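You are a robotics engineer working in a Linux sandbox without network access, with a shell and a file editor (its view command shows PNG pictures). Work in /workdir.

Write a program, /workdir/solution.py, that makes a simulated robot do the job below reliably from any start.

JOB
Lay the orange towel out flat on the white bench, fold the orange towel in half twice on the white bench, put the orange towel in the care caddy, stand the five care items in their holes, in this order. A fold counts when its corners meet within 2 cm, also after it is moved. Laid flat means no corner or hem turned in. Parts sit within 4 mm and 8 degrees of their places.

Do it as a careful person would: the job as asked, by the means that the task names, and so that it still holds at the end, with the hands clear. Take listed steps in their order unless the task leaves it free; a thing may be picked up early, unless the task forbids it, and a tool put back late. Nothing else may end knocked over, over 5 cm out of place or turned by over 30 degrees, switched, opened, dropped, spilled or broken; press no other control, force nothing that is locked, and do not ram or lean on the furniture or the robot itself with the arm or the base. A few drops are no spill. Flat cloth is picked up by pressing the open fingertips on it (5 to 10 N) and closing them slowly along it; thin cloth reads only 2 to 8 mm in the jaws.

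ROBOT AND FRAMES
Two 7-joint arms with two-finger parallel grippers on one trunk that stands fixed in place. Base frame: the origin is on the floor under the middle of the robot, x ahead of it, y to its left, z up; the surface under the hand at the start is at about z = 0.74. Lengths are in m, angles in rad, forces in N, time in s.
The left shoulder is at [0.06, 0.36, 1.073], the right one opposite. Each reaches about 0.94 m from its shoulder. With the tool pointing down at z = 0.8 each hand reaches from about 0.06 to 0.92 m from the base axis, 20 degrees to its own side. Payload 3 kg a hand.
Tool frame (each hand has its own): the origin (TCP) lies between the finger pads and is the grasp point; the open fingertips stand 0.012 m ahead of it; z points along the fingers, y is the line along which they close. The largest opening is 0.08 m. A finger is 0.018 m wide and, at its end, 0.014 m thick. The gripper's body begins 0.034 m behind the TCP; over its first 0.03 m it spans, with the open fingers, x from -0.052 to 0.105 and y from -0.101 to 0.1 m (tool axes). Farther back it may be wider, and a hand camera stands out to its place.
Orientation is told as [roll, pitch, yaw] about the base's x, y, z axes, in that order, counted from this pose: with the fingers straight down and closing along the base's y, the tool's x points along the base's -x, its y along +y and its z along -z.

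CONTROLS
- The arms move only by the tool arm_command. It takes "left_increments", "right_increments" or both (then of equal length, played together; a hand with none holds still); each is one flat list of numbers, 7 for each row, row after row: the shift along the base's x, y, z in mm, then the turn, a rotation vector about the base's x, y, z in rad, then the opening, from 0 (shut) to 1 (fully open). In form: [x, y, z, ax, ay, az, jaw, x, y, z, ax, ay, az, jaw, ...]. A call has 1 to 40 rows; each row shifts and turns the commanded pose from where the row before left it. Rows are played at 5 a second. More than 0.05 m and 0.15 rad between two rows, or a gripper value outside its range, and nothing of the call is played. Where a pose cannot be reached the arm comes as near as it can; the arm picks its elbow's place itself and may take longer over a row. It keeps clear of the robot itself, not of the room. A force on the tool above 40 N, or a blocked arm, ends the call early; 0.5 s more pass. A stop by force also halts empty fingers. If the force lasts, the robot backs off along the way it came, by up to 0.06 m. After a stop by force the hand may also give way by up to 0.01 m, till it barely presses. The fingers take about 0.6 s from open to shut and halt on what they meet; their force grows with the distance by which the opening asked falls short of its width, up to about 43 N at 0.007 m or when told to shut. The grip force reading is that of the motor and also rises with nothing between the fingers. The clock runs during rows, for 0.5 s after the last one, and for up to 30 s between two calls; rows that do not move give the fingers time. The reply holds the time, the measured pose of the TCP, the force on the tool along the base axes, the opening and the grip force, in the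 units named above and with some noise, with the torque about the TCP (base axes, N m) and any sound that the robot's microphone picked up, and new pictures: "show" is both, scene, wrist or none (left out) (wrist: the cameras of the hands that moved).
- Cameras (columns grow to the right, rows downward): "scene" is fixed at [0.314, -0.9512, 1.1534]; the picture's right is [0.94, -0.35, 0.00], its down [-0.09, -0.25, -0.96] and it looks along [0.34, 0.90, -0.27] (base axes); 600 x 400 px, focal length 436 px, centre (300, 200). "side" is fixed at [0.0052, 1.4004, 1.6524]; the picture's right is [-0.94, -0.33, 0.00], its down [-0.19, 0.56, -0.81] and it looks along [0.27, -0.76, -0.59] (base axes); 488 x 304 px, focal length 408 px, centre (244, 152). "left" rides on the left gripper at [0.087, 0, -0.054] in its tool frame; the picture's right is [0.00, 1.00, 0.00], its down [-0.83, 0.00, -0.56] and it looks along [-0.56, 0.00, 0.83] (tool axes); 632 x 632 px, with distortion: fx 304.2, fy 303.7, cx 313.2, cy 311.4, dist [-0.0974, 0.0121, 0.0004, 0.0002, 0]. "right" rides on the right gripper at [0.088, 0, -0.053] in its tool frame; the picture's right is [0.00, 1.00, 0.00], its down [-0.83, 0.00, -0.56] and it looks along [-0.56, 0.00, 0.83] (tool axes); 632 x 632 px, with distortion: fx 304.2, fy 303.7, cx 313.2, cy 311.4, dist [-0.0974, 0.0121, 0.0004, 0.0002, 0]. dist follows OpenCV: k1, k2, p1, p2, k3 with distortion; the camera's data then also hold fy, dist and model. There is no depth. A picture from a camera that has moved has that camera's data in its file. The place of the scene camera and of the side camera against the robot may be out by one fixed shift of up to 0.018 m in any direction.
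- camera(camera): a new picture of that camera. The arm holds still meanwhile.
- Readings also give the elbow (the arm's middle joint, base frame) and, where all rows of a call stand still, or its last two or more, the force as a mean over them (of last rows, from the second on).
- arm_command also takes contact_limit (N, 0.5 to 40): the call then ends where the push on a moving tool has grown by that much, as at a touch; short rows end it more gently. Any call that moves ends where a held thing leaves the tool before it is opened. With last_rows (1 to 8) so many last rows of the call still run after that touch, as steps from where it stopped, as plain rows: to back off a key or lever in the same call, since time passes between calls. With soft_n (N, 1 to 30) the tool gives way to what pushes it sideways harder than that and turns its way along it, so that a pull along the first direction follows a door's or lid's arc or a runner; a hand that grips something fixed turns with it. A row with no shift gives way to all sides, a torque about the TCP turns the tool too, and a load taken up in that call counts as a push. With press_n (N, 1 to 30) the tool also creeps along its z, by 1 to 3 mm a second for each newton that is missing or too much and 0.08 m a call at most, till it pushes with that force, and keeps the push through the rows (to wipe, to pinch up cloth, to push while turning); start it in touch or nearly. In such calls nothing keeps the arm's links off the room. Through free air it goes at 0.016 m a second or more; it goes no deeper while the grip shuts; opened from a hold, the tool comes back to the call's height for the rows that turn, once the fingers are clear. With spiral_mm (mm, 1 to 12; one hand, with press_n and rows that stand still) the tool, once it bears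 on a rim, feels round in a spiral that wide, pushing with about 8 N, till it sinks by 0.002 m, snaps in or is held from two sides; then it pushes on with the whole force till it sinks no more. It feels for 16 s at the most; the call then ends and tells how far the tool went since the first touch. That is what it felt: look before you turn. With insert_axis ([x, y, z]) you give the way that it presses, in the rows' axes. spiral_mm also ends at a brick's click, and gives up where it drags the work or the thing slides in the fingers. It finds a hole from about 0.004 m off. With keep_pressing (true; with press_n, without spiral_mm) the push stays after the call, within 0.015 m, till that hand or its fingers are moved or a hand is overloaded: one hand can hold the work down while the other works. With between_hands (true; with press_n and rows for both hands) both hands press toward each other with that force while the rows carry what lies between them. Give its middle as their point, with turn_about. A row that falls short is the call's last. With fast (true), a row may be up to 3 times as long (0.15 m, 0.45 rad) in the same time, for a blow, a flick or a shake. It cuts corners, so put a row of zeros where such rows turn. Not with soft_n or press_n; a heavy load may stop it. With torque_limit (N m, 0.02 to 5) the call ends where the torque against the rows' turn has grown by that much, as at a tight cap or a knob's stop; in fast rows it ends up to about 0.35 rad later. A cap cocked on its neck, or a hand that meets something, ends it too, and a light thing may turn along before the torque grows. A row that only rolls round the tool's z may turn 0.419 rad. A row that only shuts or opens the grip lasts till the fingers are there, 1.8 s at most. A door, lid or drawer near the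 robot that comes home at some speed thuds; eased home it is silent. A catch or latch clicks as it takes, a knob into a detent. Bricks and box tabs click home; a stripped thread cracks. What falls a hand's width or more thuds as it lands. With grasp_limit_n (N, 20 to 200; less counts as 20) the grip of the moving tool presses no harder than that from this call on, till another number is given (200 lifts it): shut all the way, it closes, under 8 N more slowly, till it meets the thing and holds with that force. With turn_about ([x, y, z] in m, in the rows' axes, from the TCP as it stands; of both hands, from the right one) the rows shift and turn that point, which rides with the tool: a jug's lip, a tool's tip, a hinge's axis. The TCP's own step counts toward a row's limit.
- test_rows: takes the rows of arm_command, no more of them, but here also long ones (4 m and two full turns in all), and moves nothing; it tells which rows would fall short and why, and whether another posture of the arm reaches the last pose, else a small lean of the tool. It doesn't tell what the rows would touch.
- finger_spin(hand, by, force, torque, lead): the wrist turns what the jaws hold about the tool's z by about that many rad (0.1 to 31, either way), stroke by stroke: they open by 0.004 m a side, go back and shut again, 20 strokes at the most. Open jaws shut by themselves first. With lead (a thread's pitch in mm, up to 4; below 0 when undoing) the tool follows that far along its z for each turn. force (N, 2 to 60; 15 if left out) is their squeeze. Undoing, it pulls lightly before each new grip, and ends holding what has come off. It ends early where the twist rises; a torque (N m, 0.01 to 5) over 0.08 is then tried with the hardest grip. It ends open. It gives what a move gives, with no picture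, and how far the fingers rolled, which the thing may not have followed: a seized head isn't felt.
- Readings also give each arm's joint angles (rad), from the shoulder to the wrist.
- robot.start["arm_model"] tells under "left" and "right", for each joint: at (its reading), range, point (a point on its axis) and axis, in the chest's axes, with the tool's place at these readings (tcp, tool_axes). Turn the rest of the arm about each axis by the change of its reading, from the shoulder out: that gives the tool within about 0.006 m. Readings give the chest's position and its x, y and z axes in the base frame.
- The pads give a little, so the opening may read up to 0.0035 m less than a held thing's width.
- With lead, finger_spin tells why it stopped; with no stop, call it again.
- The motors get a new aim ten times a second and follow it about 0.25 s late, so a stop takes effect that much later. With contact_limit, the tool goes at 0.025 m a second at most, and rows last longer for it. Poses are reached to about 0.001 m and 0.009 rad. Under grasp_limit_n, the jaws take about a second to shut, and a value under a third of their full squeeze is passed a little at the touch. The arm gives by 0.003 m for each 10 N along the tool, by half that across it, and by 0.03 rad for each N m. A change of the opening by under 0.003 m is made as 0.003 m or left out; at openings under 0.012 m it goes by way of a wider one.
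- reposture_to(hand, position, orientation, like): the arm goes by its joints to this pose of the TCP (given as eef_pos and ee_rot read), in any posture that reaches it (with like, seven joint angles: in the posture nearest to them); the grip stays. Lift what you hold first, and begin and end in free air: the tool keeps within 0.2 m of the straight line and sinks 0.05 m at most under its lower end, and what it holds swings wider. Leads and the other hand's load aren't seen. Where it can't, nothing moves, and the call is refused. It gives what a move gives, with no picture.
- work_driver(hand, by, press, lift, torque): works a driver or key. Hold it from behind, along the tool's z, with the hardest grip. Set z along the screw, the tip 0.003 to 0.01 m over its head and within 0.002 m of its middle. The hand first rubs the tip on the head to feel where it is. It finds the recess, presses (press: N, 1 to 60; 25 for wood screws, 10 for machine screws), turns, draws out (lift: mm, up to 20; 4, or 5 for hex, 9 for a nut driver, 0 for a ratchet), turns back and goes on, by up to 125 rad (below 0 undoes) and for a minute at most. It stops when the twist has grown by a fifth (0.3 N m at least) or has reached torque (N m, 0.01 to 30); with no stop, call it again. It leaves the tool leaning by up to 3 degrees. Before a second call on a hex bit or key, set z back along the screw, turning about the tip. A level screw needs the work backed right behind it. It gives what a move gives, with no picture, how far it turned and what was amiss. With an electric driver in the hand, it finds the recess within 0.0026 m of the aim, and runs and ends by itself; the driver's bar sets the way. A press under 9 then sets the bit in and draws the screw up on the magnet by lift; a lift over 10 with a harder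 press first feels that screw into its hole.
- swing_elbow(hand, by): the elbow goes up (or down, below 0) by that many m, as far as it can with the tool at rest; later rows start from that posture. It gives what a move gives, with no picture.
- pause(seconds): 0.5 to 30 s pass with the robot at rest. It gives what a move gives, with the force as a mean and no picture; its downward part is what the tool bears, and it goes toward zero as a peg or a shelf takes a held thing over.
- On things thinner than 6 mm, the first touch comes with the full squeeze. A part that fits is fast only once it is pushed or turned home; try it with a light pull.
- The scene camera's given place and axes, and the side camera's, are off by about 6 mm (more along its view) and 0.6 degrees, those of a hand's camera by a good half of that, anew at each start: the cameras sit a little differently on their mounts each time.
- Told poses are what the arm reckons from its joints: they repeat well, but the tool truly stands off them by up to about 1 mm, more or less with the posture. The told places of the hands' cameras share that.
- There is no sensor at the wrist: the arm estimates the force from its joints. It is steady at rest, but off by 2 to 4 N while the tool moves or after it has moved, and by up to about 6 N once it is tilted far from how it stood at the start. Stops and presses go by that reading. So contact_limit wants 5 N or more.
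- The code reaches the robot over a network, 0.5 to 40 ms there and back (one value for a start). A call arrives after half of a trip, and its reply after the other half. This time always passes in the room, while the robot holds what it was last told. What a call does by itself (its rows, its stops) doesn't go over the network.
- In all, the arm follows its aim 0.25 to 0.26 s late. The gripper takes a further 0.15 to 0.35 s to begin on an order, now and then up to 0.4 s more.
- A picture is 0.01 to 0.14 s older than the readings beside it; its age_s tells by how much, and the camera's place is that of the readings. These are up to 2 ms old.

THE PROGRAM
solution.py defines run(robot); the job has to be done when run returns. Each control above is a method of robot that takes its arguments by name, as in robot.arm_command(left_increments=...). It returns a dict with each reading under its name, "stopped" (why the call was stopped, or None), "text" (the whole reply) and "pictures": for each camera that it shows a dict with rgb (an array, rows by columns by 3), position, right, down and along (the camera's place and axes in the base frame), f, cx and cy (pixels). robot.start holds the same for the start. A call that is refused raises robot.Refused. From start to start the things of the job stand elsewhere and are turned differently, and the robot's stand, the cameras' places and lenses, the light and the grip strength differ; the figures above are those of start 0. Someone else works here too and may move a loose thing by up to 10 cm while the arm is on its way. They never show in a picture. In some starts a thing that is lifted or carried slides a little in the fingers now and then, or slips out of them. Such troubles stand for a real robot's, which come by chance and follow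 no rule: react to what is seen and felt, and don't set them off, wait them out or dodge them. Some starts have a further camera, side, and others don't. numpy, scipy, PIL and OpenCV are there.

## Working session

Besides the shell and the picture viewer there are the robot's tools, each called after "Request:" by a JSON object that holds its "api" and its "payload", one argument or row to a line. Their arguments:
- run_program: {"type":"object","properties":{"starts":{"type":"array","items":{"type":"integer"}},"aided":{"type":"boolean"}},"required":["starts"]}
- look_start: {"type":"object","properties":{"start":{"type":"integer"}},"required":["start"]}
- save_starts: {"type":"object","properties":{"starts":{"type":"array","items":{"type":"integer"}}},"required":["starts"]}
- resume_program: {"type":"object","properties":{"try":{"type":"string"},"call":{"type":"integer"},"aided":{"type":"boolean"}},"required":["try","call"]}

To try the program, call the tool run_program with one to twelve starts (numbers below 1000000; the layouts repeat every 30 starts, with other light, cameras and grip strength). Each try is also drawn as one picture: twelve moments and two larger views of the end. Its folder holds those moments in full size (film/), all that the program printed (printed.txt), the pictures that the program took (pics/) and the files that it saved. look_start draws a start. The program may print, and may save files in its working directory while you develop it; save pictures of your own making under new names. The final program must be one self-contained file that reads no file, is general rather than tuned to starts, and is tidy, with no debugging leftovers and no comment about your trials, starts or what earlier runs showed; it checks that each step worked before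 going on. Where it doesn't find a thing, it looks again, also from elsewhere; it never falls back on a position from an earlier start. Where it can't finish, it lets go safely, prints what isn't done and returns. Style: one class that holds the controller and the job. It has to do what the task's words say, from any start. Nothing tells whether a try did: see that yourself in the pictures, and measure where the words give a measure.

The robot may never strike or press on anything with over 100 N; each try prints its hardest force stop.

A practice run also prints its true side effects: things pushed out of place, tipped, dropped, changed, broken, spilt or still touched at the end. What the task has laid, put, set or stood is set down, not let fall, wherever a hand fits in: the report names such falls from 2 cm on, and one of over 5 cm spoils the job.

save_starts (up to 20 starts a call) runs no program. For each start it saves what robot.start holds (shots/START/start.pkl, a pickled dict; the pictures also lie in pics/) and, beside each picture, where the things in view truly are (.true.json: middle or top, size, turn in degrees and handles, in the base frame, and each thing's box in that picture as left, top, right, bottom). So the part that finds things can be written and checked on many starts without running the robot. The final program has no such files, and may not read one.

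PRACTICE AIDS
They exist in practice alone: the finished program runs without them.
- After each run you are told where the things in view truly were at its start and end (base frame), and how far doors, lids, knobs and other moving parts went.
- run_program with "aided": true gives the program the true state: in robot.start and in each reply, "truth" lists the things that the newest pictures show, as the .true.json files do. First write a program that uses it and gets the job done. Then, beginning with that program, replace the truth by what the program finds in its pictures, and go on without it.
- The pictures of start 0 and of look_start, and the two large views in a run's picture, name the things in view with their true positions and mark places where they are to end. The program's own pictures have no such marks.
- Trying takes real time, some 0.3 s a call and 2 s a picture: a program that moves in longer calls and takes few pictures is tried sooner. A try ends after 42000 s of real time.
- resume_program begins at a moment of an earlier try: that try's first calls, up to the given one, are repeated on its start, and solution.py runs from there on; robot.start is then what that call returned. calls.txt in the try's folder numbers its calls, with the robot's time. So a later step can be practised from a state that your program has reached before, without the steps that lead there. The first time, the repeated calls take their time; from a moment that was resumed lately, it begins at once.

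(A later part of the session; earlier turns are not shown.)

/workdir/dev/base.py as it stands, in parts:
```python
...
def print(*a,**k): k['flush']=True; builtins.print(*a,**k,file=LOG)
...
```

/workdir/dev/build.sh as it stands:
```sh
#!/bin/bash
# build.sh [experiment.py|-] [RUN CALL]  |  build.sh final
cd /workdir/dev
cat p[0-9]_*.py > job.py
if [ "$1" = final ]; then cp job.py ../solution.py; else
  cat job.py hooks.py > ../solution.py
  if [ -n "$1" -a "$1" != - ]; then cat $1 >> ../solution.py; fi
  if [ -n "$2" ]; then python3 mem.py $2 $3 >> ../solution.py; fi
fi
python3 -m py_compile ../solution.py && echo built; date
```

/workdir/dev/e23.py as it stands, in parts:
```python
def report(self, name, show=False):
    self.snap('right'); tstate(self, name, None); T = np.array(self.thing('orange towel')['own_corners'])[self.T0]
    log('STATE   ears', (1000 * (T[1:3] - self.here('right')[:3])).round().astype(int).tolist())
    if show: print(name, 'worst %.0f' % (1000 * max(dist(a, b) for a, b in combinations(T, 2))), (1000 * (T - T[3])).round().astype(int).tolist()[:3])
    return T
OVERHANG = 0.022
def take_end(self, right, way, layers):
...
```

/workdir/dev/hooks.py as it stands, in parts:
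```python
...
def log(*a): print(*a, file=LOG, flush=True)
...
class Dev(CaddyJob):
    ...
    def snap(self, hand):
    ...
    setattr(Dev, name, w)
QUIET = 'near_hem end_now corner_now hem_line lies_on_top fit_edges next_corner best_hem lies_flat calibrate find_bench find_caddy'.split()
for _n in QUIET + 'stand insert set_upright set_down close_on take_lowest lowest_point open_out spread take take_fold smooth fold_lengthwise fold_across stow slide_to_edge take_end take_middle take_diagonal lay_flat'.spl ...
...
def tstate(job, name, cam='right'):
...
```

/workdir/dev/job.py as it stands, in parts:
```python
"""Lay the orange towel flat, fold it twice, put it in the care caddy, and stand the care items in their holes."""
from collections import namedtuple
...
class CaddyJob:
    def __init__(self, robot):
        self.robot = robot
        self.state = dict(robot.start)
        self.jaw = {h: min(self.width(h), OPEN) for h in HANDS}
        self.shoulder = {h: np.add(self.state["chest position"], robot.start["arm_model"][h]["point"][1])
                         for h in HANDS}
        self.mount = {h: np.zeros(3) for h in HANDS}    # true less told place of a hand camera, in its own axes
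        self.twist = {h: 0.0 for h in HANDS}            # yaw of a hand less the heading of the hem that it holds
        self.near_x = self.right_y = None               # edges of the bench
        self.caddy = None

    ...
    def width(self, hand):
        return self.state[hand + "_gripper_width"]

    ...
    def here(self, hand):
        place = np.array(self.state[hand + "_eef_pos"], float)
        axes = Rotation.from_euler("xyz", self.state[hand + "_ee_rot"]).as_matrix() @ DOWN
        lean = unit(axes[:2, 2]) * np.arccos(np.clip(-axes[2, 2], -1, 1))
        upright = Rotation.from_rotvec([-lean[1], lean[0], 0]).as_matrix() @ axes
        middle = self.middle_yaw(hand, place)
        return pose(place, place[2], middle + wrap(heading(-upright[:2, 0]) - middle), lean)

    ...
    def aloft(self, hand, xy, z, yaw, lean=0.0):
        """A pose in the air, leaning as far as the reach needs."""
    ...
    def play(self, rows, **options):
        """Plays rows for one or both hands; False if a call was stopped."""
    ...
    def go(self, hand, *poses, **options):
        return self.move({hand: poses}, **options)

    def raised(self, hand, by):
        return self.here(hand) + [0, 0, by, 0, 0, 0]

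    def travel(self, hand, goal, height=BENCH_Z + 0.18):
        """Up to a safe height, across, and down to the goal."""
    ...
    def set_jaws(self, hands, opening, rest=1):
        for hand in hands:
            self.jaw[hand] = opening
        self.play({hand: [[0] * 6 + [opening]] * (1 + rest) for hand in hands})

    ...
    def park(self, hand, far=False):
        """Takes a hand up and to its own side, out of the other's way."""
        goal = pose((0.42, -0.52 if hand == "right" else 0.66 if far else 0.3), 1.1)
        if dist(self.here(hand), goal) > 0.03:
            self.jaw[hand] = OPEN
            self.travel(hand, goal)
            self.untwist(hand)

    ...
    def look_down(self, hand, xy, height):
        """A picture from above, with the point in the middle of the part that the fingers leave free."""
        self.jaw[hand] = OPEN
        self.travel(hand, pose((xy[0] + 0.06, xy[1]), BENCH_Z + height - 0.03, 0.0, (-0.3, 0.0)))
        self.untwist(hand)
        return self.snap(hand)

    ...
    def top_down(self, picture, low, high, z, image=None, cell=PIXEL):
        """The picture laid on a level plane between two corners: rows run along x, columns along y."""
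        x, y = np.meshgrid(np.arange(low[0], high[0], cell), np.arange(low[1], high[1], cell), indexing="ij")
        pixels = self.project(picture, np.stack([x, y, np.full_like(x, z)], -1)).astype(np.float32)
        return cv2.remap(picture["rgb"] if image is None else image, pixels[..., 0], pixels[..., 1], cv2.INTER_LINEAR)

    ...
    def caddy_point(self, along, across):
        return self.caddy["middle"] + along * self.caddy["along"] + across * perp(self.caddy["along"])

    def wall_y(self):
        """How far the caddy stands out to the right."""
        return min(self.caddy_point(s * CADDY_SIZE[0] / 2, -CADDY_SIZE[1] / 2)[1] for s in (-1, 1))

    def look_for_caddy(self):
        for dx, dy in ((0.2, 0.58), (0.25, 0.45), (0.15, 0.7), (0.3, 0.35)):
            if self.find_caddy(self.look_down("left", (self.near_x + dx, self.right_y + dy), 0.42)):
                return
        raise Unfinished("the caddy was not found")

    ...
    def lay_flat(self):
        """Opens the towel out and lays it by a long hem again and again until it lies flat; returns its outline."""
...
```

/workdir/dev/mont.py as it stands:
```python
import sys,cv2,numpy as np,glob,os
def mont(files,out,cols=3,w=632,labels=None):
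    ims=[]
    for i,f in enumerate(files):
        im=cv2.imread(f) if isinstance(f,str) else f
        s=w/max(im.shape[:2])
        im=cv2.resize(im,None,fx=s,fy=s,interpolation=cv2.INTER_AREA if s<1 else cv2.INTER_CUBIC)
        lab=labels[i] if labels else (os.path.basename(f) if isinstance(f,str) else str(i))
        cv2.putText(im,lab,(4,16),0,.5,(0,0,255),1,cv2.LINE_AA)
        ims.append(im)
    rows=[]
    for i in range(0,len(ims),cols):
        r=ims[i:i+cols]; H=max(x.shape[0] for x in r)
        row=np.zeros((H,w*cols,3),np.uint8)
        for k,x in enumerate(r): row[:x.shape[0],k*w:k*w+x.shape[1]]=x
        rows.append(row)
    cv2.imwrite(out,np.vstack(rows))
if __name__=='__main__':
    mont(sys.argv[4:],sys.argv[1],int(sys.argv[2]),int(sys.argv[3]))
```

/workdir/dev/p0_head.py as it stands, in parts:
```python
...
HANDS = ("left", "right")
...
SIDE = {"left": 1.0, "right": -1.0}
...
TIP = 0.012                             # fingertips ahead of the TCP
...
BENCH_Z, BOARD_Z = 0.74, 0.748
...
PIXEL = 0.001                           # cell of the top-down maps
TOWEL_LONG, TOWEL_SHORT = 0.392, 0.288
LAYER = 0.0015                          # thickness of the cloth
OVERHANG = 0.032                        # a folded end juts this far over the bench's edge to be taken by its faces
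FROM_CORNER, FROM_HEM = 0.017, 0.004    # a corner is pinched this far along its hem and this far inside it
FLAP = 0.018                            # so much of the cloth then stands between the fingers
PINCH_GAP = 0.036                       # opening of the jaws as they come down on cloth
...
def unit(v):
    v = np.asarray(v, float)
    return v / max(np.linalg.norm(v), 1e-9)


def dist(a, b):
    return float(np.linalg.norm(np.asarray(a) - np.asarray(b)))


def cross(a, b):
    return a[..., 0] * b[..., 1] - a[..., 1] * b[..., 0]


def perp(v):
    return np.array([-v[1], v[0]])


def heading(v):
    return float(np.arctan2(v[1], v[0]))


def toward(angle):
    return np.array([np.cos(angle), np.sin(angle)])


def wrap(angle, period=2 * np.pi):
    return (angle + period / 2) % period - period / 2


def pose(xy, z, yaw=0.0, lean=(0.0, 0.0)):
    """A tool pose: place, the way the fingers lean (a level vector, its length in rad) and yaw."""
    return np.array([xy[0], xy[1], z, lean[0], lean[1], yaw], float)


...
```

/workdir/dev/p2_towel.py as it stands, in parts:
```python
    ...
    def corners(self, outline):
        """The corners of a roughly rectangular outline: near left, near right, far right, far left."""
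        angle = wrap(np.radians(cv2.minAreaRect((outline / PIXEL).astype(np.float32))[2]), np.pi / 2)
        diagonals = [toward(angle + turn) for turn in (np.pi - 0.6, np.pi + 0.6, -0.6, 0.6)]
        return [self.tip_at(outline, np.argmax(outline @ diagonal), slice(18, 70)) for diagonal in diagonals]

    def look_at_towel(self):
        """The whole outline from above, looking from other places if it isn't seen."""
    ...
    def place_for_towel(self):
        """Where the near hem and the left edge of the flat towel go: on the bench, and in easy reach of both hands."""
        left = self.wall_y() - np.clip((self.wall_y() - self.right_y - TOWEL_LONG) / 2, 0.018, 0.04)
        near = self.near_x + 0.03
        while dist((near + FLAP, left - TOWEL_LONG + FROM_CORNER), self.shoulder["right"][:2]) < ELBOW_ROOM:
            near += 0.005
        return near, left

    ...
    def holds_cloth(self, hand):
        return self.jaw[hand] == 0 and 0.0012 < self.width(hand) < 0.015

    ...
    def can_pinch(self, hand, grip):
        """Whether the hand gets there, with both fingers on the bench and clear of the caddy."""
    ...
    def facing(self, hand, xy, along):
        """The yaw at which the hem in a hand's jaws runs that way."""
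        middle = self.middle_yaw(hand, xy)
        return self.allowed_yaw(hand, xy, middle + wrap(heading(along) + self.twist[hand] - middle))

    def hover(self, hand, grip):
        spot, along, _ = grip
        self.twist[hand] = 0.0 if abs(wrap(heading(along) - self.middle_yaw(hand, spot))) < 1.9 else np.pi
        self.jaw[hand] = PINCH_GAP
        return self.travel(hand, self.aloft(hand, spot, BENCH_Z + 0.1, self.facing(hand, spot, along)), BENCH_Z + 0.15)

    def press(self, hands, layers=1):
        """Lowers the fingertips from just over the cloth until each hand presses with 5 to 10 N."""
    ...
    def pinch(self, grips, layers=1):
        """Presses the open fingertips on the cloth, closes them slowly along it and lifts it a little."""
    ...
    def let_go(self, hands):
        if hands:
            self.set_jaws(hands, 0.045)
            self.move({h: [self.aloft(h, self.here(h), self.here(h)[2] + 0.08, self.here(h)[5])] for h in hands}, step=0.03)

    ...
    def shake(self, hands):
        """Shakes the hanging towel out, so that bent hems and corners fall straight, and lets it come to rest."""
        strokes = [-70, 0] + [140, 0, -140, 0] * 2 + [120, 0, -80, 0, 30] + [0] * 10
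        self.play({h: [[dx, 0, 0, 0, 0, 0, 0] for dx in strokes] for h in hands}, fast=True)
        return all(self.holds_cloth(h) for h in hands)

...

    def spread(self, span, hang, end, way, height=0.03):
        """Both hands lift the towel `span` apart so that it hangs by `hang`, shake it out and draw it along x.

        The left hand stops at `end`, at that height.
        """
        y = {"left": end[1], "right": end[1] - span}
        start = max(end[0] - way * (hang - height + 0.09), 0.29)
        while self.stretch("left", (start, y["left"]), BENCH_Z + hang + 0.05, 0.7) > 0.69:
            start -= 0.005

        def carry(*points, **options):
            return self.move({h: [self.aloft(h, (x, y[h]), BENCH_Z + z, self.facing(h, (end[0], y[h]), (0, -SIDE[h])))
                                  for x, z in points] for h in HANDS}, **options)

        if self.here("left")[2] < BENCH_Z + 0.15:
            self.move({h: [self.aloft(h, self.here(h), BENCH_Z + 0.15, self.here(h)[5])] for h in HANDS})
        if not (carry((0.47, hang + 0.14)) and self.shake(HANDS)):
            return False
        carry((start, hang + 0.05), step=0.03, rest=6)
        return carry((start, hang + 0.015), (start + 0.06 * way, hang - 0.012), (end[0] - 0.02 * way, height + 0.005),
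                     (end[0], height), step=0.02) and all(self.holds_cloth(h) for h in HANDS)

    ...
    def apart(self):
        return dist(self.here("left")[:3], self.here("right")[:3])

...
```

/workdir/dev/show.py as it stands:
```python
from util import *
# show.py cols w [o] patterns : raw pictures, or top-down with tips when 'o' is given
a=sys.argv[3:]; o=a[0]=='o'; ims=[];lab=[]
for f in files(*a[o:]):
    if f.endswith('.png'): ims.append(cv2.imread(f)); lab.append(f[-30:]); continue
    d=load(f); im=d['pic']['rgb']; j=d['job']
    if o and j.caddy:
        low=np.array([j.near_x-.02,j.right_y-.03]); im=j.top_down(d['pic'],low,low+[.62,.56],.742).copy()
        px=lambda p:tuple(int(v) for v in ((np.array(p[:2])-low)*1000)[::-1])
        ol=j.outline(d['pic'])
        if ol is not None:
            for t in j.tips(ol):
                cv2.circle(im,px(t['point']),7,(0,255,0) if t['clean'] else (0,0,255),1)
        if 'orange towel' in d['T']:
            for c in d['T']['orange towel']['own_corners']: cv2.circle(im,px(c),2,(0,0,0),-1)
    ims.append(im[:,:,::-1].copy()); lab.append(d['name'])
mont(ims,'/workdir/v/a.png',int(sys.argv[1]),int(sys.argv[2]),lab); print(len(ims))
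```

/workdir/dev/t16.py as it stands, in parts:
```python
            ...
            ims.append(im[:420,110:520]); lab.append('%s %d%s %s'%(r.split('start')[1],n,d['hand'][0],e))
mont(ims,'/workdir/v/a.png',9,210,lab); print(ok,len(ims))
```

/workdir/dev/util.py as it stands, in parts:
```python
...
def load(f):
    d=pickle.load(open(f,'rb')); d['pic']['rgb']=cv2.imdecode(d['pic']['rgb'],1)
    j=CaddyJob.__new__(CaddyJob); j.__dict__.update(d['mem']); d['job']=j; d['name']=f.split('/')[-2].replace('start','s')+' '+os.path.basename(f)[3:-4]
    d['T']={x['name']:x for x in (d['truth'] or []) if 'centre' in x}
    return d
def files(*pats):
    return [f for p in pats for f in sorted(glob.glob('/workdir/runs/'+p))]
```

```bash
cd /workdir; ls runs | tail -25 | tr '\n' ' '; cat dev/flow.sh; cat dev/rl.sh; cat > dev/t21.py <<'E'
import sys, re, glob, pickle, numpy as np
np.set_printoptions(precision=3, suppress=True, linewidth=200)
for d in sorted(glob.glob('/workdir/runs/%s_*' % sys.argv[1])):
    try: L = open(d + '/log.txt').read().split('\n')
    except Exception: continue
    m = pickle.load(open(sorted(glob.glob(d + '/my_*look_at*.pkl') + glob.glob(d + '/my_*lay_flat.pkl'))[0], 'rb'))['mem']
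    c = m['caddy']; al = c['along']; pp = np.array([-al[1], al[0]])
    wall = min((c['middle'] + s * .158 * al - .118 * pp)[1] for s in (-1, 1)); ry = m['right_y']
    for l in L:
        if l.startswith('STATE flat'):
            T = np.array(l.split('|')[1].strip(' []').split(), float).reshape(4, 2)
            print(d[-8:], 'room %.0f ang %.2f' % (1000 * (wall - ry), np.arctan2(al[1], al[0])), 'left gap', (1000 * (wall - T[[0, 3], 1])).round(), 'right gap', (1000 * (T[[1, 2], 1] - ry)).round(), 'near', (1000 * (T[[0, 1], 0] - m['near_x'])).round())
        if l.startswith('STATE fold1'): print('      ', l.split('in [')[0])
E
python3 dev/t21.py 046
```

```text
045_start20 045_start22 045_start3 045_start4 046_start420 046_start421 046_start422 046_start423 046_start424 046_start428 046_start430 046_start432 046_start433 046_start438 046_start440 046_start442 047_start440 048_start440 049_start440 050_start440 051_start440 052_start440 053_start440 054_start440 055_start440 #!/bin/bash
# flow.sh RUN : one line per start with the steps and their outcomes
for d in /workdir/runs/$1*; do echo -n "$(basename $d | cut -d_ -f2): "; grep -E "^< |TEXT" $d/log.txt | grep -vE "calibrate|hem_line|find_|lies_flat F|fit_edges|open_out|take_diag|Move|allow" | awk '/TEXT/{if(/force/)printf "!F "; else if(/left the tool/)printf "!L "; else printf "!%s ",$2 $3 $4; next} {n=$2; r=$3; c=$(NF-1); if(n=="near_hem"||n=="next_corner"||n=="lies_on_top") printf "%s%s ",(n=="lies_on_top"?"top":substr(n,1,4)),(r=="None"||r=="False"?"-":"+"); else printf "%s%s%s ",n,(r=="False"?"-":""),c}'; echo; done
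#!/bin/bash
d=$(ls -d /workdir/runs/* | tail -${1:-1} | head -1); grep -E "^(STATE|PARAMS|left now|< end_now|Trace|      TEXT)" $d/log.txt | cut -c1-200
python3 show.py 4 400 "$(basename $d)/my_*_r_report*"
start420 room 444 ang -0.01 left gap [26.  8.] right gap [28. 37.] near [191. 205.]
       STATE fold1 L [  2 -13   1]=13 R [-1  1  3]=3 
start420 room 444 ang -0.01 left gap [21. 28.] right gap [32. 21.] near [202. 188.]
       STATE fold1 L [  5 -12   0]=13 R [-3  2 13]=13 
start421 room 444 ang 0.00 left gap [ 5. 26.] right gap [44. 25.] near [206. 166.]
       STATE fold1 L [-58  -9 111]=126 R [-9  0  5]=10 
start422 room 443 ang 0.00 left gap [21.  4.] right gap [30. 42.] near [76. 90.]
       STATE fold1 L [ 34 -25   8]=43 R [-8 -6  5]=11 
start423 room 446 ang 0.00 left gap [31. 30.] right gap [23. 21.] near [166. 163.]
       STATE fold1 L [ 30 -24   0]=38 R [-27  -3  17]=32 
start424 room 442 ang -0.00 left gap [27. 25.] right gap [26. 20.] near [183. 181.]
       STATE fold1 L [15 -2 -3]=15 R [ 7  7 13]=16 
start428 room 442 ang -0.01 left gap [13. 11.] right gap [31. 40.] near [144. 136.]
       STATE fold1 L [  7 -22  18]=29 R [ 2 -1 11]=11 
start428 room 442 ang -0.01 left gap [21. 19.] right gap [30. 27.] near [127. 125.]
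       STATE fold1 L [ 0 -8  2]=8 R [ 2  4 13]=14 
start430 room 445 ang -0.00 left gap [27. 21.] right gap [28. 30.] near [87. 90.]
       STATE fold1 L [ 32 -18   0]=37 R [-21  12  41]=48 
start438 room 446 ang 0.00 left gap [19. 19.] right gap [44. 29.] near [150. 140.]
       STATE fold1 L [-1 -8  2]=8 R [-12  11  12]=20 
start438 room 446 ang 0.00 left gap [ 3. 17.] right gap [51. 42.] near [150. 133.]
       STATE fold1 L [  1 -11  23]=26 R [-12   5  11]=17 
start440 room 440 ang -0.00 left gap [19.  8.] right gap [27. 39.] near [54. 67.]
       STATE fold1 L [ -7 -10   3]=13 R [-9  1 -2]=9 
start440 room 440 ang -0.00 left gap [14. 16.] right gap [32. 36.] near [69. 63.]
       STATE fold1 L [  0 -21  22]=30 R [-14   9  18]=25 
start442 room 444 ang 0.00 left gap [17. 35.] right gap [30. 20.] near [163. 135.]
       STATE fold1 L [  5 -16   8]=19 R [23  3  1]=23 
```

```bash
cd /workdir/dev; cat util.py; cat > t22.py <<'E'
import sys, glob, pickle, numpy as np, cv2
from util import *
from job import *
tiles = []
for f in sorted(glob.glob('/workdir/runs/%s*/my_*_experiment.pkl' % sys.argv[1])):
    d = pickle.load(open(f, 'rb')); p = d['pic']; p['rgb'] = cv2.imdecode(p['rgb'], 1)
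    t = [x for x in d['truth'] if x['name'] == 'orange towel']
    if not t or abs(d['poses']['right'][2] - 0.91) > 0.02: continue
    T = np.array(t[0]['own_corners']); c = d['poses']['right'][:2] - [0.06, 0]
    job = CaddyJob.__new__(CaddyJob); low = c - 0.06; cell = 0.0005
    v = job.top_down(p, low, c + 0.06, 0.744, cell=cell).copy()
    for q in T:
        # where the true corner shows on that plane
        s = (0.744 - p['position'][2]) / (q[2] - p['position'][2]); g = p['position'][:2] + s * (q[:2] - p['position'][:2])
        cv2.circle(v, tuple(np.rint((g - low) / cell).astype(int)[::-1].tolist()), 3, (0, 0, 255), 1)
    v = np.ascontiguousarray(v[::-1, ::-1]); cv2.putText(v, f.split('start')[1].replace('/my_', ' ')[:8], (2, 12), 0, 0.4, (0, 0, 0)); tiles.append(v[:240, :240])
print(len(tiles)); k = int(sys.argv[2]); tiles = tiles[k:k + 24]; tiles += [tiles[0] * 0] * (-len(tiles) % 6)
cv2.imwrite('/workdir/v/a.png', np.vstack([np.hstack(tiles[i:i + 6]) for i in range(0, len(tiles), 6)])[:, :, ::-1])
E
python3 t22.py 046 0
```

```text
import sys,glob,pickle,os,cv2,numpy as np
sys.path.insert(0,'/workdir/dev')
from mont import mont
from job import *
np.set_printoptions(precision=4,suppress=True,linewidth=200)
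def load(f):
    d=pickle.load(open(f,'rb')); d['pic']['rgb']=cv2.imdecode(d['pic']['rgb'],1)
    j=CaddyJob.__new__(CaddyJob); j.__dict__.update(d['mem']); d['job']=j; d['name']=f.split('/')[-2].replace('start','s')+' '+os.path.basename(f)[3:-4]
    d['T']={x['name']:x for x in (d['truth'] or []) if 'centre' in x}
    return d
def files(*pats):
    return [f for p in pats for f in sorted(glob.glob('/workdir/runs/'+p))]
42
```

View /workdir/v/a.png

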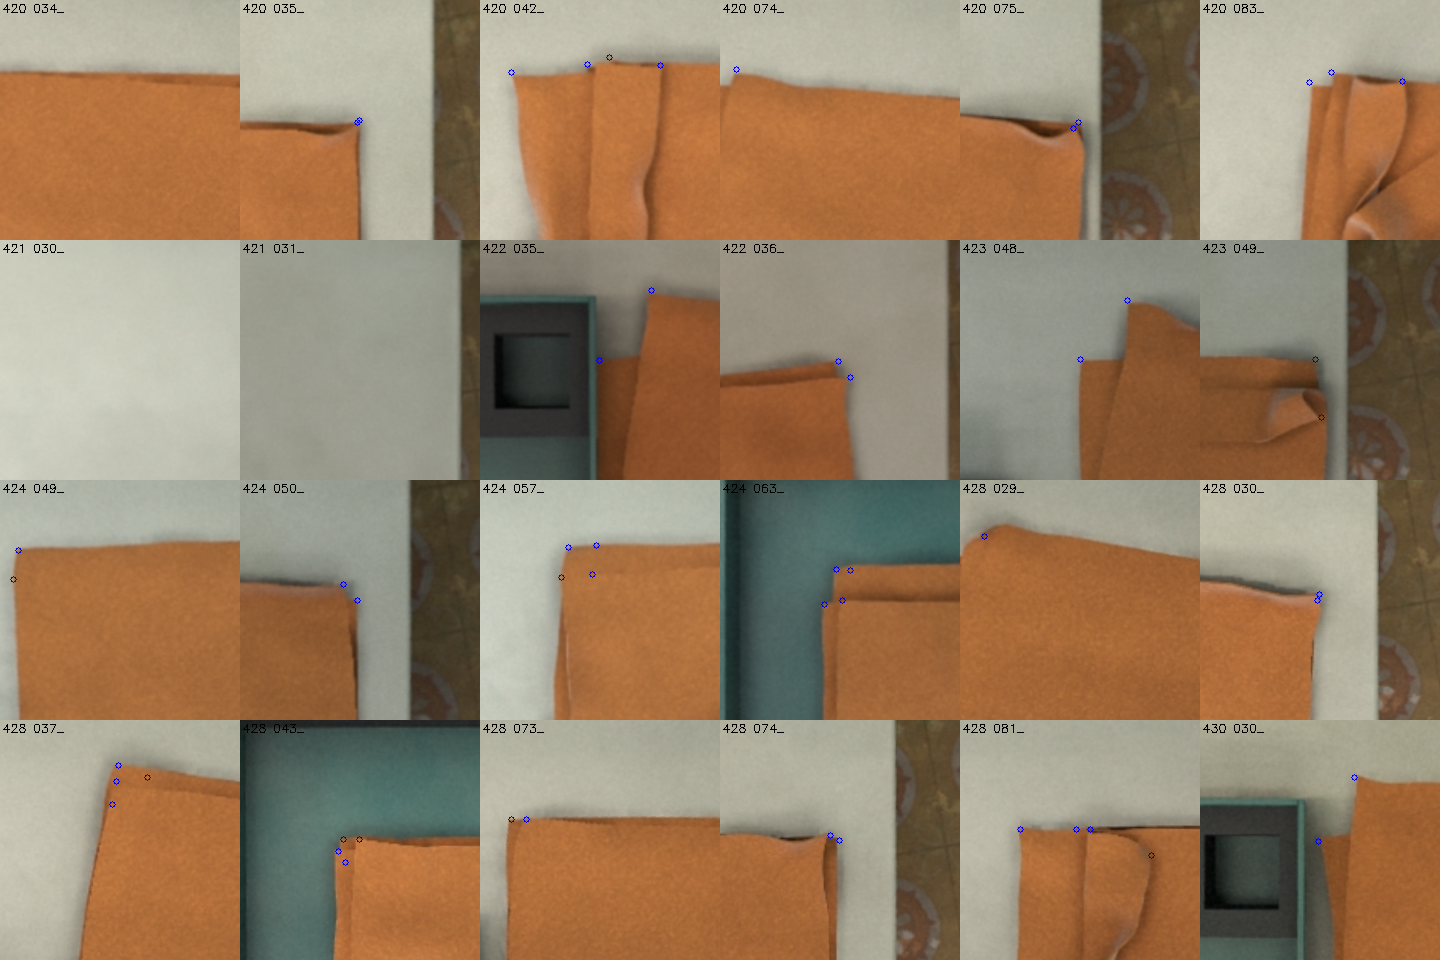

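```bash
cd /workdir/dev; cat > t23.py <<'E'
import sys
from util import *
tiles = []
for f in files(sys.argv[1] + '*/my_*_' + sys.argv[2] + '.pkl'):
    d = load(f); p = d['pic']; j = d['job']
    if abs(d['poses']['right'][2] - 1.06) > 0.02: continue
    c = j.caddy['middle']; low = c - [0.19, 0.15]
    v = j.top_down(p, low, c + [0.19, 0.15], 0.748).copy()
    if 'orange towel' in d['T']:
        for q in d['T']['orange towel']['own_corners']: cv2.circle(v, tuple(np.rint((np.array(q[:2]) - low) / .001).astype(int)[::-1].tolist()), 2, (0, 0, 255), 1)
    v = np.ascontiguousarray(v[::-1, ::-1]); cv2.putText(v, d['name'][:14], (2, 12), 0, 0.4, (0, 0, 0)); tiles.append(v[:380, :300])
print(len(tiles)); tiles = tiles[:10]; tiles += [tiles[0] * 0] * (-len(tiles) % 5)
cv2.imwrite('/workdir/v/a.png', np.vstack([np.hstack(tiles[i:i + 5]) for i in range(0, len(tiles), 5)])[:, :, ::-1])
E
python3 t23.py 046 experiment; grep -h -A1 -E "^STATE (stowed)" ../runs/046*/log.txt | cut -c1-150; grep -h -E "^DROP 3" ../runs/046*/log.txt
```

```text
4
STATE stowed L [-2  9  1]=9 R [0 7 7]=10 in [17 -6  0]=18 out [15 -4 -6]=17 z [12 12  5 11] w 79.9 79.9 | [0.463 0.227 0.48  0.221 0.48  0.214 0.465 0
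END {mount: {left: [ 0.001 -0.001  0.002], right: [-0.     0.    -0.005]}, near_x: 0.2460, right_y: -0.4070, caddy: {middle: [0.441 0.153], along: [ 1
--
STATE stowed L [-6 10 -3]=12 R [11  1  0]=11 in [ 6 -2 -2]=7 out [-11   7  -5]=14 z [ 8  6  6 11] w 80.0 79.5 | [0.528 0.174 0.534 0.172 0.523 0.171 0
> lay_flat 
--
STATE stowed L [ -1  12 -14]=18 R [14 -8  9]=18 in [ 24 -14   9]=29 out [  9   6 -14]=18 z [ 4 13  4 18] w 80.0 80.0 | [0.511 0.231 0.535 0.217 0.521 
END {mount: {left: [-0.002 -0.001  0.005], right: [-0.004  0.002 -0.008]}, near_x: 0.2940, right_y: -0.4080, caddy: {middle: [0.494 0.155], along: [1.
--
STATE stowed L [-17  -2  -2]=17 R [ 6 20 -1]=21 in [42 12 -1]=44 out [ 19 -10  -2]=22 z [7 6 7 9] w 80.0 80.0 | [0.51  0.172 0.552 0.184 0.546 0.164 0
> lay_flat 
DROP 3 right gap 14 w 5.2 g 19 at [ 0.341  0.154  0.769 -0.003  0.002  1.564]
DROP 3 right gap 14 w 3.5 g 30 at [ 0.396  0.105  0.777 -0.005 -0.004  1.564]
DROP 3 right gap 45 w 5.0 g 37 at [ 0.394  0.154  0.778 -0.004 -0.003  1.578]
DROP 3 right gap 45 w 4.1 g 39 at [ 0.393  0.107  0.769 -0.007 -0.     1.571]
```

View /workdir/v/a.png

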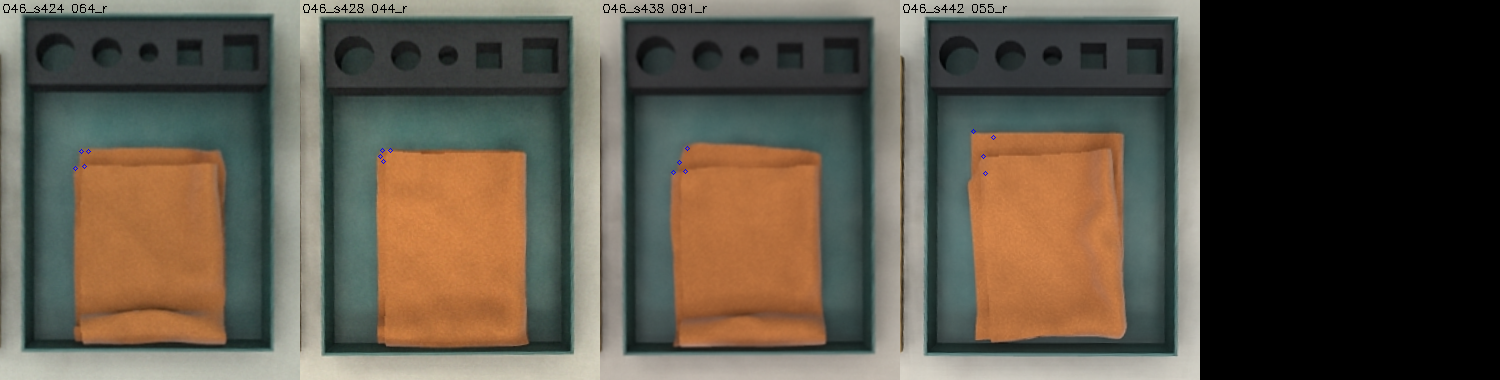

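```bash
cd /workdir/dev; awk '/^> fold_lengthwise/{p=1} p{print} /^< fold_lengthwise/{p=0; n++; if(n==1) exit}' ../runs/046_start428/log.txt | sed 's/ Q \[.*//' | cut -c1-210
```

```text
> fold_lengthwise <(1361, 2)> 
< near_hem {left: tip[ 0.44  -0.025] a92 f0.2 l0.392/0.290, right: tip[ 0.436 -0.419] a91 f0.1 l0.296/0.392}
> take {left: tip[ 0.44  -0.025] a92 f0.2 l0.392/0.290, right: tip[ 0.436 -0.419] a91 f0.1 l0.296/0.392} 
      #95 t=206.8 l[ 0.443 -0.042  0.84  -0.    -0.002 -1.604] F[1.3, -1.0, -1.2] w0.0357 g0 
      #96 t=210.5 r[ 0.44  -0.402  0.84   0.002  0.     1.602] F[-1.8, 1.3, 1.7] w0.0360 g0 
   PIC 18 #97 left take ([[0.726, -0.024, 0.742], [0.44, -0.026, 0.741], [0.432, -0.424, 0.741], [0.728, -0.415, 0.746]], 1.0)
   PIC 19 #98 right take ([[0.726, -0.024, 0.742], [0.44, -0.026, 0.741], [0.432, -0.424, 0.741], [0.728, -0.415, 0.746]], 1.0)
      #99 t=212.3 l[ 0.444 -0.047  0.764 -0.002  0.    -1.604] F[-0.3, -0.9, 0.7] w0.0357 g0 r[ 0.436 -0.406  0.763  0.    -0.002  1.602] F[-0.9, 1.9, 1.1] w0.0360 g0 
      #100 t=214.5 l[ 0.444 -0.047  0.754  0.     0.    -1.604] F[1.6, -0.7, 0.1] w0.0360 g0 r[ 0.436 -0.406  0.754  0.    -0.002  1.602] F[-0.7, 1.0, 2.5] w0.0360 g0 
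      #101 t=215.8 l[ 0.444 -0.048  0.753  0.003 -0.    -1.602] F[0.7, 0.6, 4.9] w0.0357 g0 r[ 0.436 -0.406  0.754  0.003 -0.002  1.602] F[-0.9, 1.6, 5.9] w0.0360 g0 
      #102 t=217.1 l[ 0.444 -0.048  0.753  0.005 -0.    -1.602] F[1.9, 0.7, 5.0] w0.0360 g0 r[ 0.436 -0.406  0.754  0.003 -0.002  1.602] F[-1.2, 1.4, 6.6] w0.0360 g0 
      #103 t=218.5 l[ 0.444 -0.048  0.753  0.007 -0.    -1.602] F[2.0, 0.9, 7.0] w0.0360 g1 r[ 0.436 -0.406  0.754  0.005 -0.002  1.602] F[-2.6, 0.7, 8.9] w0.0357 g0 
      #104 t=220.3 l[ 0.444 -0.05   0.754  0.004 -0.002 -1.606] F[0.2, -2.7, 9.0] w0.0110 g13 r[ 0.437 -0.405  0.754  0.007  0.     1.602] F[-0.8, 1.2, 7.3] w0.0078 g2 
      #105 t=226.0 l[ 0.444 -0.05   0.754 -0.    -0.004 -1.6  ] F[1.8, -3.5, 8.0] w0.0087 g30 r[ 0.437 -0.406  0.754  0.002  0.002  1.602] F[-5.1, 1.7, 22.2] w0.0000 g8 
      #106 t=227.1 l[ 0.444 -0.048  0.764 -0.004  0.    -1.6  ] F[1.8, -1.3, -1.9] w0.0020 g10 r[ 0.436 -0.406  0.767 -0.002  0.003  1.602] F[-0.7, 1.4, 0.1] w0.0000 g7 
      #107 t=228.7 r[ 0.436 -0.406  0.767 -0.002  0.003  1.602] F[-0.8, 1.5, 0.1] w0.0455 g0 
      #108 t=229.8 r[ 0.435 -0.406  0.847  0.    -0.005  1.603] F[-1.1, 0.2, -0.4] w0.0455 g0 
   PIC 20 #109 right take ([[0.718, -0.017, 0.742], [0.444, -0.031, 0.75], [0.419, -0.408, 0.741], [0.715, -0.411, 0.746]], 0.99)
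      #110 t=231.6 r[ 0.427 -0.39   0.764 -0.     0.002  1.602] F[0.0, 0.0, 0.9] w0.0365 g0 
      #111 t=233.7 r[ 0.428 -0.391  0.754  0.002  0.     1.602] F[-0.4, -0.1, 2.0] w0.0362 g0 
      #112 t=235.0 r[ 0.428 -0.39   0.754  0.005  0.     1.6  ] F[0.2, -1.0, 5.6] w0.0362 g0 
      #113 t=236.4 r[ 0.429 -0.39   0.753  0.008  0.     1.601] F[-1.6, -1.5, 8.8] w0.0362 g0 
      #114 t=238.7 r[ 0.428 -0.39   0.754  0.009 -0.002  1.606] F[0.2, 0.9, 6.9] w0.0070 g1 
      #115 t=239.8 r[ 0.428 -0.39   0.754  0.005  0.     1.607] F[-0.4, 1.2, 7.6] w0.0023 g24 
      #116 t=240.9 r[ 0.428 -0.391  0.766  0.     0.     1.606] F[0.8, 2.6, 0.0] w0.0020 g24 
< take True t=241 #116 real=670
      #117 t=243.7 l[ 0.578 -0.045  0.862  0.004 -0.    -1.587] F[0.3, -3.4, 0.4] w0.0020 g10 r[ 0.57  -0.391  0.863 -0.002 -0.     1.59 ] F[0.1, 4.4, 0.3] w0.0020 g23 
   PIC 21 #118 left corner_now ([[0.723, -0.031, 0.741], [0.579, -0.029, 0.848], [0.561, -0.396, 0.836], [0.688, -0.424, 0.746]], 0.55)
< corner_now tip[ 0.72  -0.037] a94 f1.3 l0.044/0.101
   PIC 22 #119 right corner_now ([[0.723, -0.031, 0.741], [0.579, -0.029, 0.848], [0.561, -0.396, 0.837], [0.688, -0.424, 0.746]], 0.55)
< corner_now tip[ 0.685 -0.423] a94 f0.4 l0.122/0.071
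      #120 t=245.9 l[ 0.671 -0.053  0.802 -0.    -0.002 -1.658] F[-1.0, -3.4, -0.1] w0.0020 g10 r[ 0.641 -0.402  0.802  0.002  0.003  1.498] F[0.3, 5.1, 0.7] w0.0020 g24 
   PIC 23 #121 left corner_now ([[0.723, -0.031, 0.741], [0.673, -0.037, 0.788], [0.63, -0.405, 0.777], [0.689, -0.424, 0.746]], 0.49)
< corner_now tip[ 0.722 -0.034] a89 f0.6 l0.050/0.116
   PIC 24 #122 right corner_now ([[0.723, -0.031, 0.741], [0.673, -0.037, 0.788], [0.63, -0.405, 0.777], [0.689, -0.424, 0.746]], 0.5)
< corner_now tip[ 0.686 -0.424] a94 f0.5 l0.107/0.113
      #123 t=247.3 l[ 0.705 -0.048  0.767  0.     0.002 -1.656] F[2.0, -4.5, 0.3] w0.0020 g9 r[ 0.671 -0.406  0.766  0.     0.     1.475] F[-1.3, 3.7, 0.3] w0.0020 g24 
   PIC 25 #124 left fold_lengthwise ([[0.729, -0.032, 0.741], [0.698, -0.047, 0.743], [0.656, -0.409, 0.746], [0.689, -0.424, 0.746]], 0.47)
   PIC 26 #125 right fold_lengthwise ([[0.729, -0.032, 0.741], [0.698, -0.047, 0.743], [0.656, -0.409, 0.746], [0.689, -0.424, 0.746]], 0.47)
STATE carried L [-31 -15   2]=34 R [-33  15   0]=36 in [ -42 -362    3]=364 out [ -40 -392    5]=394 z [2 5 5 0] w 2.0 2.0 | [ 0.698 -0.047  0.656 -0.409  0.689 -0.424  0.729 -0.032]
      #126 t=249.2 l[ 0.704 -0.048  0.766  0.     0.002 -1.656] F[2.7, -0.5, -0.4] w0.0139 g0 r[ 0.671 -0.408  0.766 -0.002  0.     1.475] F[-0.3, 0.7, 0.4] w0.0447 g0 
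      #127 t=250.7 l[ 0.705 -0.048  0.847  0.012 -0.003 -1.656] F[0.4, -0.6, -0.6] w0.0139 g0 r[ 0.671 -0.405  0.846  0.     0.     1.475] F[-0.1, -0.8, -0.2] w0.0447 g0 
   PIC 27 #128 left drop_hem ([[0.731, -0.037, 0.741], [0.738, -0.059, 0.759], [0.691, -0.426, 0.757], [0.689, -0.425, 0.746]], 0.5)
   PIC 28 #129 right drop_hem ([[0.731, -0.037, 0.741], [0.738, -0.059, 0.759], [0.691, -0.426, 0.757], [0.689, -0.425, 0.746]], 0.5)
DROP 1 left gap 14 w 2.0 g 9 at [ 0.705 -0.048  0.767  0.     0.002 -1.656]
DROP 1 right gap 45 w 2.0 g 24 at [ 0.671 -0.406  0.766  0.     0.     1.475]
< fold_lengthwise True t=251 #129 real=716
```

```bash
cd /workdir/dev; cat mem.py; grep -E "^< lay_flat" ../runs/046*/log.txt | cut -c1-110; cat > p3_fold.py <<'E'
    # ------------------------------------------------------------------ folding and stowing

    def hem_middle(self, hand, near, far):
        """The grip at the middle of a short hem, by a picture from straight above it; None if the hem has moved."""
        hem = unit(far["apex"] - near["apex"])
        inside = -SIDE[hand] * perp(hem)
        spot = (near["apex"] + far["apex"]) / 2
        self.twist[hand], self.jaw[hand] = 0.0, PINCH_GAP
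        self.travel(hand, self.aloft(hand, spot + 0.04 * inside, BENCH_Z + 0.2, self.facing(hand, spot, inside)))
        outline, ends = self.outline(self.snap(hand), spot, 0.2), []
        for corner in (near, far) if outline is not None else ():
            close = outline[np.linalg.norm(outline - corner["apex"], axis=1) < 0.03]
            if len(close):
                ends.append(close[np.abs(cross(hem, close - close[np.argmin(close @ corner["inward"])])) < 0.02])
        if len(ends) < 2:
            return None
        along = (np.percentile(ends[0] @ hem, 10) + np.percentile(ends[1] @ hem, 90)) / 2
        across = np.median(outline[np.linalg.norm(outline - spot, axis=1) < 0.04] @ inside)
        return along * hem + (across + FROM_CORNER) * inside, inside, None

    def fold_lengthwise(self, outline):
        """Both hands pinch up the towel's long middle line, so that its halves hang together, and lay it down so."""
        near_left, near_right, far_right, far_left = self.corners(outline)
        grips = {"left": self.hem_middle("left", near_left, far_left),
                 "right": self.hem_middle("right", near_right, far_right)}
        if not all(grip and self.can_pinch(h, grip) and self.hover(h, grip) for h, grip in grips.items()):
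            return False
        for _ in range(3):
            self.pinch({h: grip for h, grip in grips.items() if not self.holds_cloth(h)})
            if all(self.holds_cloth(h) for h in HANDS):
                break
        else:
            return False
        near, left = self.place_for_towel()
        if not self.spread(self.apart(), TOWEL_SHORT / 2 - FLAP, (near + 0.04, left - FROM_CORNER), -1, shaken=False):
            return False
        self.let_go(HANDS)
        return True

    @staticmethod
    def ends_of(outline):
        """The middles of the folded towel's right and left end, and its widths there."""
        along = perp(toward(wrap(np.radians(cv2.minAreaRect((outline / PIXEL).astype(np.float32))[2]), np.pi / 2)))
        u, v = outline @ along, outline @ perp(along)
        middles, widths = [], []
        for depth in (u - u.min(), u.max() - u):
            sides = v[np.abs(depth - min(0.035, depth.max() / 2)) < 0.01]
            middle = (sides.max() + sides.min()) / 2
            end = u[(depth < depth.max() / 2) & (np.abs(v - middle) < 0.35 * np.ptp(sides))]
            middles.append((np.median(end) if len(end) else u[np.argmin(depth)]) * along + middle * perp(along))
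            widths.append(np.ptp(sides))
        return *middles, widths

    def end_now(self, picture, middle, way):
        """Where a close picture shows the towel's colour to end, going that way near a point; or None."""
        steps = np.arange(-0.045, 0.04, PIXEL)
        points = middle + steps[:, None, None] * way + np.arange(-0.04, 0.04, 0.002)[:, None] * perp(way)
        pixels = self.pixels(picture, np.dstack([points, np.full(points.shape[:2], BENCH_Z + 0.003)]))
        colours = np.log(picture["rgb"][pixels[..., 1], pixels[..., 0]] + 4.0)
        cloth = np.median(colours[:10], axis=(0, 1))
        unlike = np.median(np.abs(colours - cloth).max(2), axis=1)
        end = np.argmax(np.cumsum(0.25 - np.minimum(unlike, 0.5)))
        return middle + steps[end] * way if cloth[0] - cloth[2] > 0.44 and end < len(steps) - 5 else None

    def slide_to_edge(self, outline, layers):
        """Slides the folded towel until its right end juts over the bench's edge; the middles of its ends, or None."""
        right, left, _ = self.ends_of(outline)
        length = dist(right, left)
        for _ in range(5):
            way = unit(left - right)
            right, yaw = left - length * way, heading(-perp(way))
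            right = self.end_now(self.look_down("right", right, 0.2), right, -way)
            if right is None:
                return None
            pull = (right[1] - self.right_y + OVERHANG) / way[1]
            if abs(pull) < 0.0035:
                return right, left
            spot = right + (0.06 - min(pull, 0)) * way
            self.jaw["right"] = PINCH_GAP
            self.travel("right", pose(spot, BENCH_Z + 0.07, yaw), BENCH_Z + 0.1)
            if self.go("right", pose(spot, BENCH_Z + TIP + 0.012 + LAYER * layers, yaw), step=0.02, rest=1):
                self.press(["right"], layers)
                self.go("right", self.here("right") - np.r_[(pull + 0.002 * np.sign(pull)) * way, 0, 0, 0, 0], step=0.008)
            self.go("right", self.raised("right", 0.06), step=0.02)
            right, left, _ = self.ends_of(self.look_at_towel())
        return None

    def take_end(self, right, way, gap):
        """Takes the end that juts over the edge by its faces, the lower finger coming up beside the bench top."""
        edge, lean = right + (self.right_y - right[1]) / way[1] * way, 1.15

        def at(opening, back=0.0, up=0.0):
            out = 0.004 + TIP * np.sin(lean) - opening / 2 * np.cos(lean) + back
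            z = max(opening / 2 * np.sin(lean) - 0.015, 0.007) + up
            return pose(edge - out * way, BENCH_Z + z, heading(-perp(way)), lean * way)

        self.jaw["right"] = gap
        if (self.travel("right", at(gap, 0.055, 0.1)) and self.go("right", at(gap, 0.035), step=0.03)
                and self.go("right", at(gap), step=0.008, contact_limit=8)):
            shift = 1000 * (at(0.012) - self.here("right"))[:3] / 5
            if self.play({"right": [[*shift, 0, 0, 0, opening] for opening in np.linspace(gap, 0.012, 6)[1:]]}):
                self.set_jaws(["right"], 0.0)
        if self.holds_cloth("right") and self.width("right") > 0.0022:
            return True
        self.set_jaws(["right"], gap)
        self.go("right", at(gap, 0.06), at(gap, 0.06, 0.15), step=0.03)
        return False

    def fold_across(self, outline):
        """The right hand carries the right end of the strip over to the left one, which it keeps in sight."""
        ends = self.slide_to_edge(outline, 2)
        if ends is None:
            return False
        (right, left), way = ends, unit(ends[1] - ends[0])
        if not self.take_end(right, way, 0.044):
            return False
        start = self.here("right")
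        flap = (start[:2] - right) @ way + 0.017

        def carry(origin, *marks):
            return self.go("right", *(pose(origin + shift * way, BENCH_Z + z, start[5], lean * way)
                                      for shift, z, lean in marks), step=0.018, rest=1) and self.holds_cloth("right")

        if not carry(start[:2], (0.025, 0.06, 0.6), (0.08, 0.105, 0.2), (0.18, 0.15, 0.0)):
            return False
        left = self.end_now(self.snap("right"), left, way)
        if left is None or not (carry(left, (-0.11, 0.12, -0.9), (-0.075, 0.075, -0.3), (-flap - 0.01, 0.045, -0.1))
                                and carry(left, (-flap, 0.024, 0.0))):
            return False
        self.let_go(["right"])
        return True

    def stow(self, outline):
        """Lifts the packet by its fold, trails it over the rack and lays it in the caddy's compartment."""
        self.look_for_caddy()
        self.park("left", far=True)
        ends = self.slide_to_edge(outline, 4)
        if ends is None:
            return False
        way, along = unit(ends[1] - ends[0]), self.caddy["along"]
        if not self.take_end(ends[0], way, 0.056):
            return False
        at = self.here("right")
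        self.go("right", *(pose(at[:2] + shift * way, BENCH_Z + z, at[5], lean * way)
                           for shift, z, lean in ((0.0, 0.06, 0.7), (0.04, 0.16, 0.2), (0.12, 0.26, 0.0))), step=0.02)
        for marks, step in ((((0.2, 0.26), (0.2, 0.21)), 0.025),
                            (((0.1, 0.185), (0.02, 0.125), (-0.052, 0.072), (-0.08, 0.055), (-0.08, 0.034)), 0.015)):
            if not self.holds_cloth("right"):
                return False
            self.go("right", *(self.aloft("right", self.caddy_point(s, 0), BENCH_Z + z, heading(perp(along)))
                               for s, z in marks), step=step, rest=3)
        self.let_go(["right"])
        return True

E
python3 - <<'E'
import re
s=open('p0_head.py').read().replace('OVERHANG = 0.032 ','OVERHANG = 0.022 '); open('p0_head.py','w').write(s)
s=open('p2_towel.py').read()
s=s.replace('left = self.wall_y() - np.clip((self.wall_y() - self.right_y - TOWEL_LONG) / 2, 0.018, 0.04)','left = self.wall_y() - 0.032')
s=s.replace('def spread(self, span, hang, end, way, height=0.03):','def spread(self, span, hang, end, way, height=0.03, shaken=True):')
s=s.replace('if not (carry((0.47, hang + 0.14)) and self.shake(HANDS)):','if shaken and not (carry((0.47, hang + 0.14)) and self.shake(HANDS)):')
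open('p2_towel.py','w').write(s)
E
cat > e26.py <<'E'
def report(self, name):
    self.snap('right'); tstate(self, name, None)
def experiment(job):
    sp = Dev.spread
    def spread(self, *a, **k):
        self.snap('left'); report(self, 'pinched'); r = sp(self, *a, **k); self.snap('left'); report(self, 'laid'); return r
    Dev.spread = spread
    o = job.look_at_towel(); tstate(job, 'flat', None)
    if not job.fold_lengthwise(o): return
    job.park('left'); o = job.look_at_towel(); tstate(job, 'fold1', None); log('ENDS', job.ends_of(o))
    if not job.fold_across(o): return
    o = job.look_at_towel(); tstate(job, 'fold2', None); log('ENDS', job.ends_of(o))
    if not job.stow(o): return
    job.look_down('right', job.caddy_point(-0.03, 0), 0.35); tstate(job, 'stowed', None)
E
sed -i 's/corner_now hem_line/hem_middle hem_line/' hooks.py
```

```text
import sys,glob,pickle
# mem.py RUN CALL : memory of the last picture taken up to that call
run,call=sys.argv[1],int(sys.argv[2]); best=None
for f in sorted(glob.glob('/workdir/runs/%s/my_*.pkl'%run)):
    m=pickle.load(open(f,'rb'))['mem']
    if best is None or m['calls']<=call: best=m
print('MEM = %r\nCALLS = %d'%(pickle.dumps(best),call))
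../runs/046_start420/log.txt:< lay_flat <(1368, 2)> t=293 #135 real=857
../runs/046_start420/log.txt:< lay_flat <(1370, 2)> t=644 #312 real=1692
../runs/046_start421/log.txt:< lay_flat <(1364, 2)> t=239 #102 real=827
../runs/046_start422/log.txt:< lay_flat <(1371, 2)> t=277 #125 real=792
../runs/046_start423/log.txt:< lay_flat <(1363, 2)> t=514 #230 real=1508
../runs/046_start424/log.txt:< lay_flat <(1366, 2)> t=524 #230 real=1489
../runs/046_start428/log.txt:< lay_flat <(1361, 2)> t=203 #94 real=563
../runs/046_start428/log.txt:< lay_flat <(1369, 2)> t=645 #317 real=1727
../runs/046_start430/log.txt:< lay_flat <(1358, 2)> t=239 #105 real=676
../runs/046_start438/log.txt:< lay_flat <(1356, 2)> t=326 #149 real=1032
../runs/046_start438/log.txt:< lay_flat <(1359, 2)> t=691 #331 real=1933
../runs/046_start440/log.txt:< lay_flat <(1377, 2)> t=286 #121 real=881
../runs/046_start440/log.txt:< lay_flat <(1368, 2)> t=686 #319 real=1933
../runs/046_start442/log.txt:< lay_flat <(1376, 2)> t=393 #178 real=1197
```

```bash
cd /workdir/dev; ./build.sh e26.py 046_start428 94
```

```text
built
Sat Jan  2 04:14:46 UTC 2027
```

Request:
{"api": "resume_program", "payload": {
  "try": "046_start428",
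  "call": 94,
  "aided": true
}}

```text
start 428: the program ran to its end; ended at 346 s after 82 calls; force stops 0; side effects: none; picture: runs/056_start428/film.png
truly, at the start (base frame, m): orange towel middle [0.543, -0.207, 0.761], its own corners [[0.625, -0.29, 0.753], [0.555, -0.27, 0.743], [0.586, -0.169, 0.758], [0.526, -0.26, 0.741]], 21% lying open; white bench top [0.69, 0.129, 0.74], turned 90.0 degrees; care caddy top [0.465, 0.104, 0.744], turned 90.0 degrees; green solution bottle middle [0.542, 0.299, 0.794], turned -90.0 degrees; mini whitener bottle middle [0.356, 0.299, 0.788], turned -90.0 degrees; round dauber brush middle [0.602, 0.299, 0.79], turned -90.0 degrees; suede eraser middle [0.478, 0.299, 0.779], turned -90.0 degrees; cedar block middle [0.416, 0.299, 0.775], turned -90.0 degrees; stock board middle [0.48, 0.299, 0.744], turned -90.0 degrees; care caddy middle [0.495, 0.104, 0.758], turned -90.0 degrees
truly, at the end (base frame, m): orange towel middle [0.471, 0.103, 0.748], its own corners [[0.569, 0.169, 0.745], [0.564, 0.17, 0.747], [0.56, 0.176, 0.745], [0.523, 0.107, 0.747]], 26% lying open; white bench top [0.69, 0.129, 0.74], turned 90.0 degrees; care caddy top [0.465, 0.104, 0.744], turned 90.0 degrees; green solution bottle middle [0.542, 0.299, 0.794], turned -90.0 degrees; mini whitener bottle middle [0.356, 0.299, 0.788], turned -90.0 degrees; round dauber brush middle [0.602, 0.299, 0.79], turned -90.0 degrees; suede eraser middle [0.478, 0.299, 0.779], turned -90.0 degrees; cedar block middle [0.416, 0.299, 0.775], turned -90.0 degrees; care caddy middle [0.495, 0.104, 0.758], turned -90.0 degrees; folded grey shorts middle [0.486, 0.529, 0.764], turned -89.0 degrees; stock board middle [0.48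, 0.299, 0.744], turned -90.0 degrees; folded black shorts middle [0.478, 0.526, 0.748], turned -91.0 degrees
```

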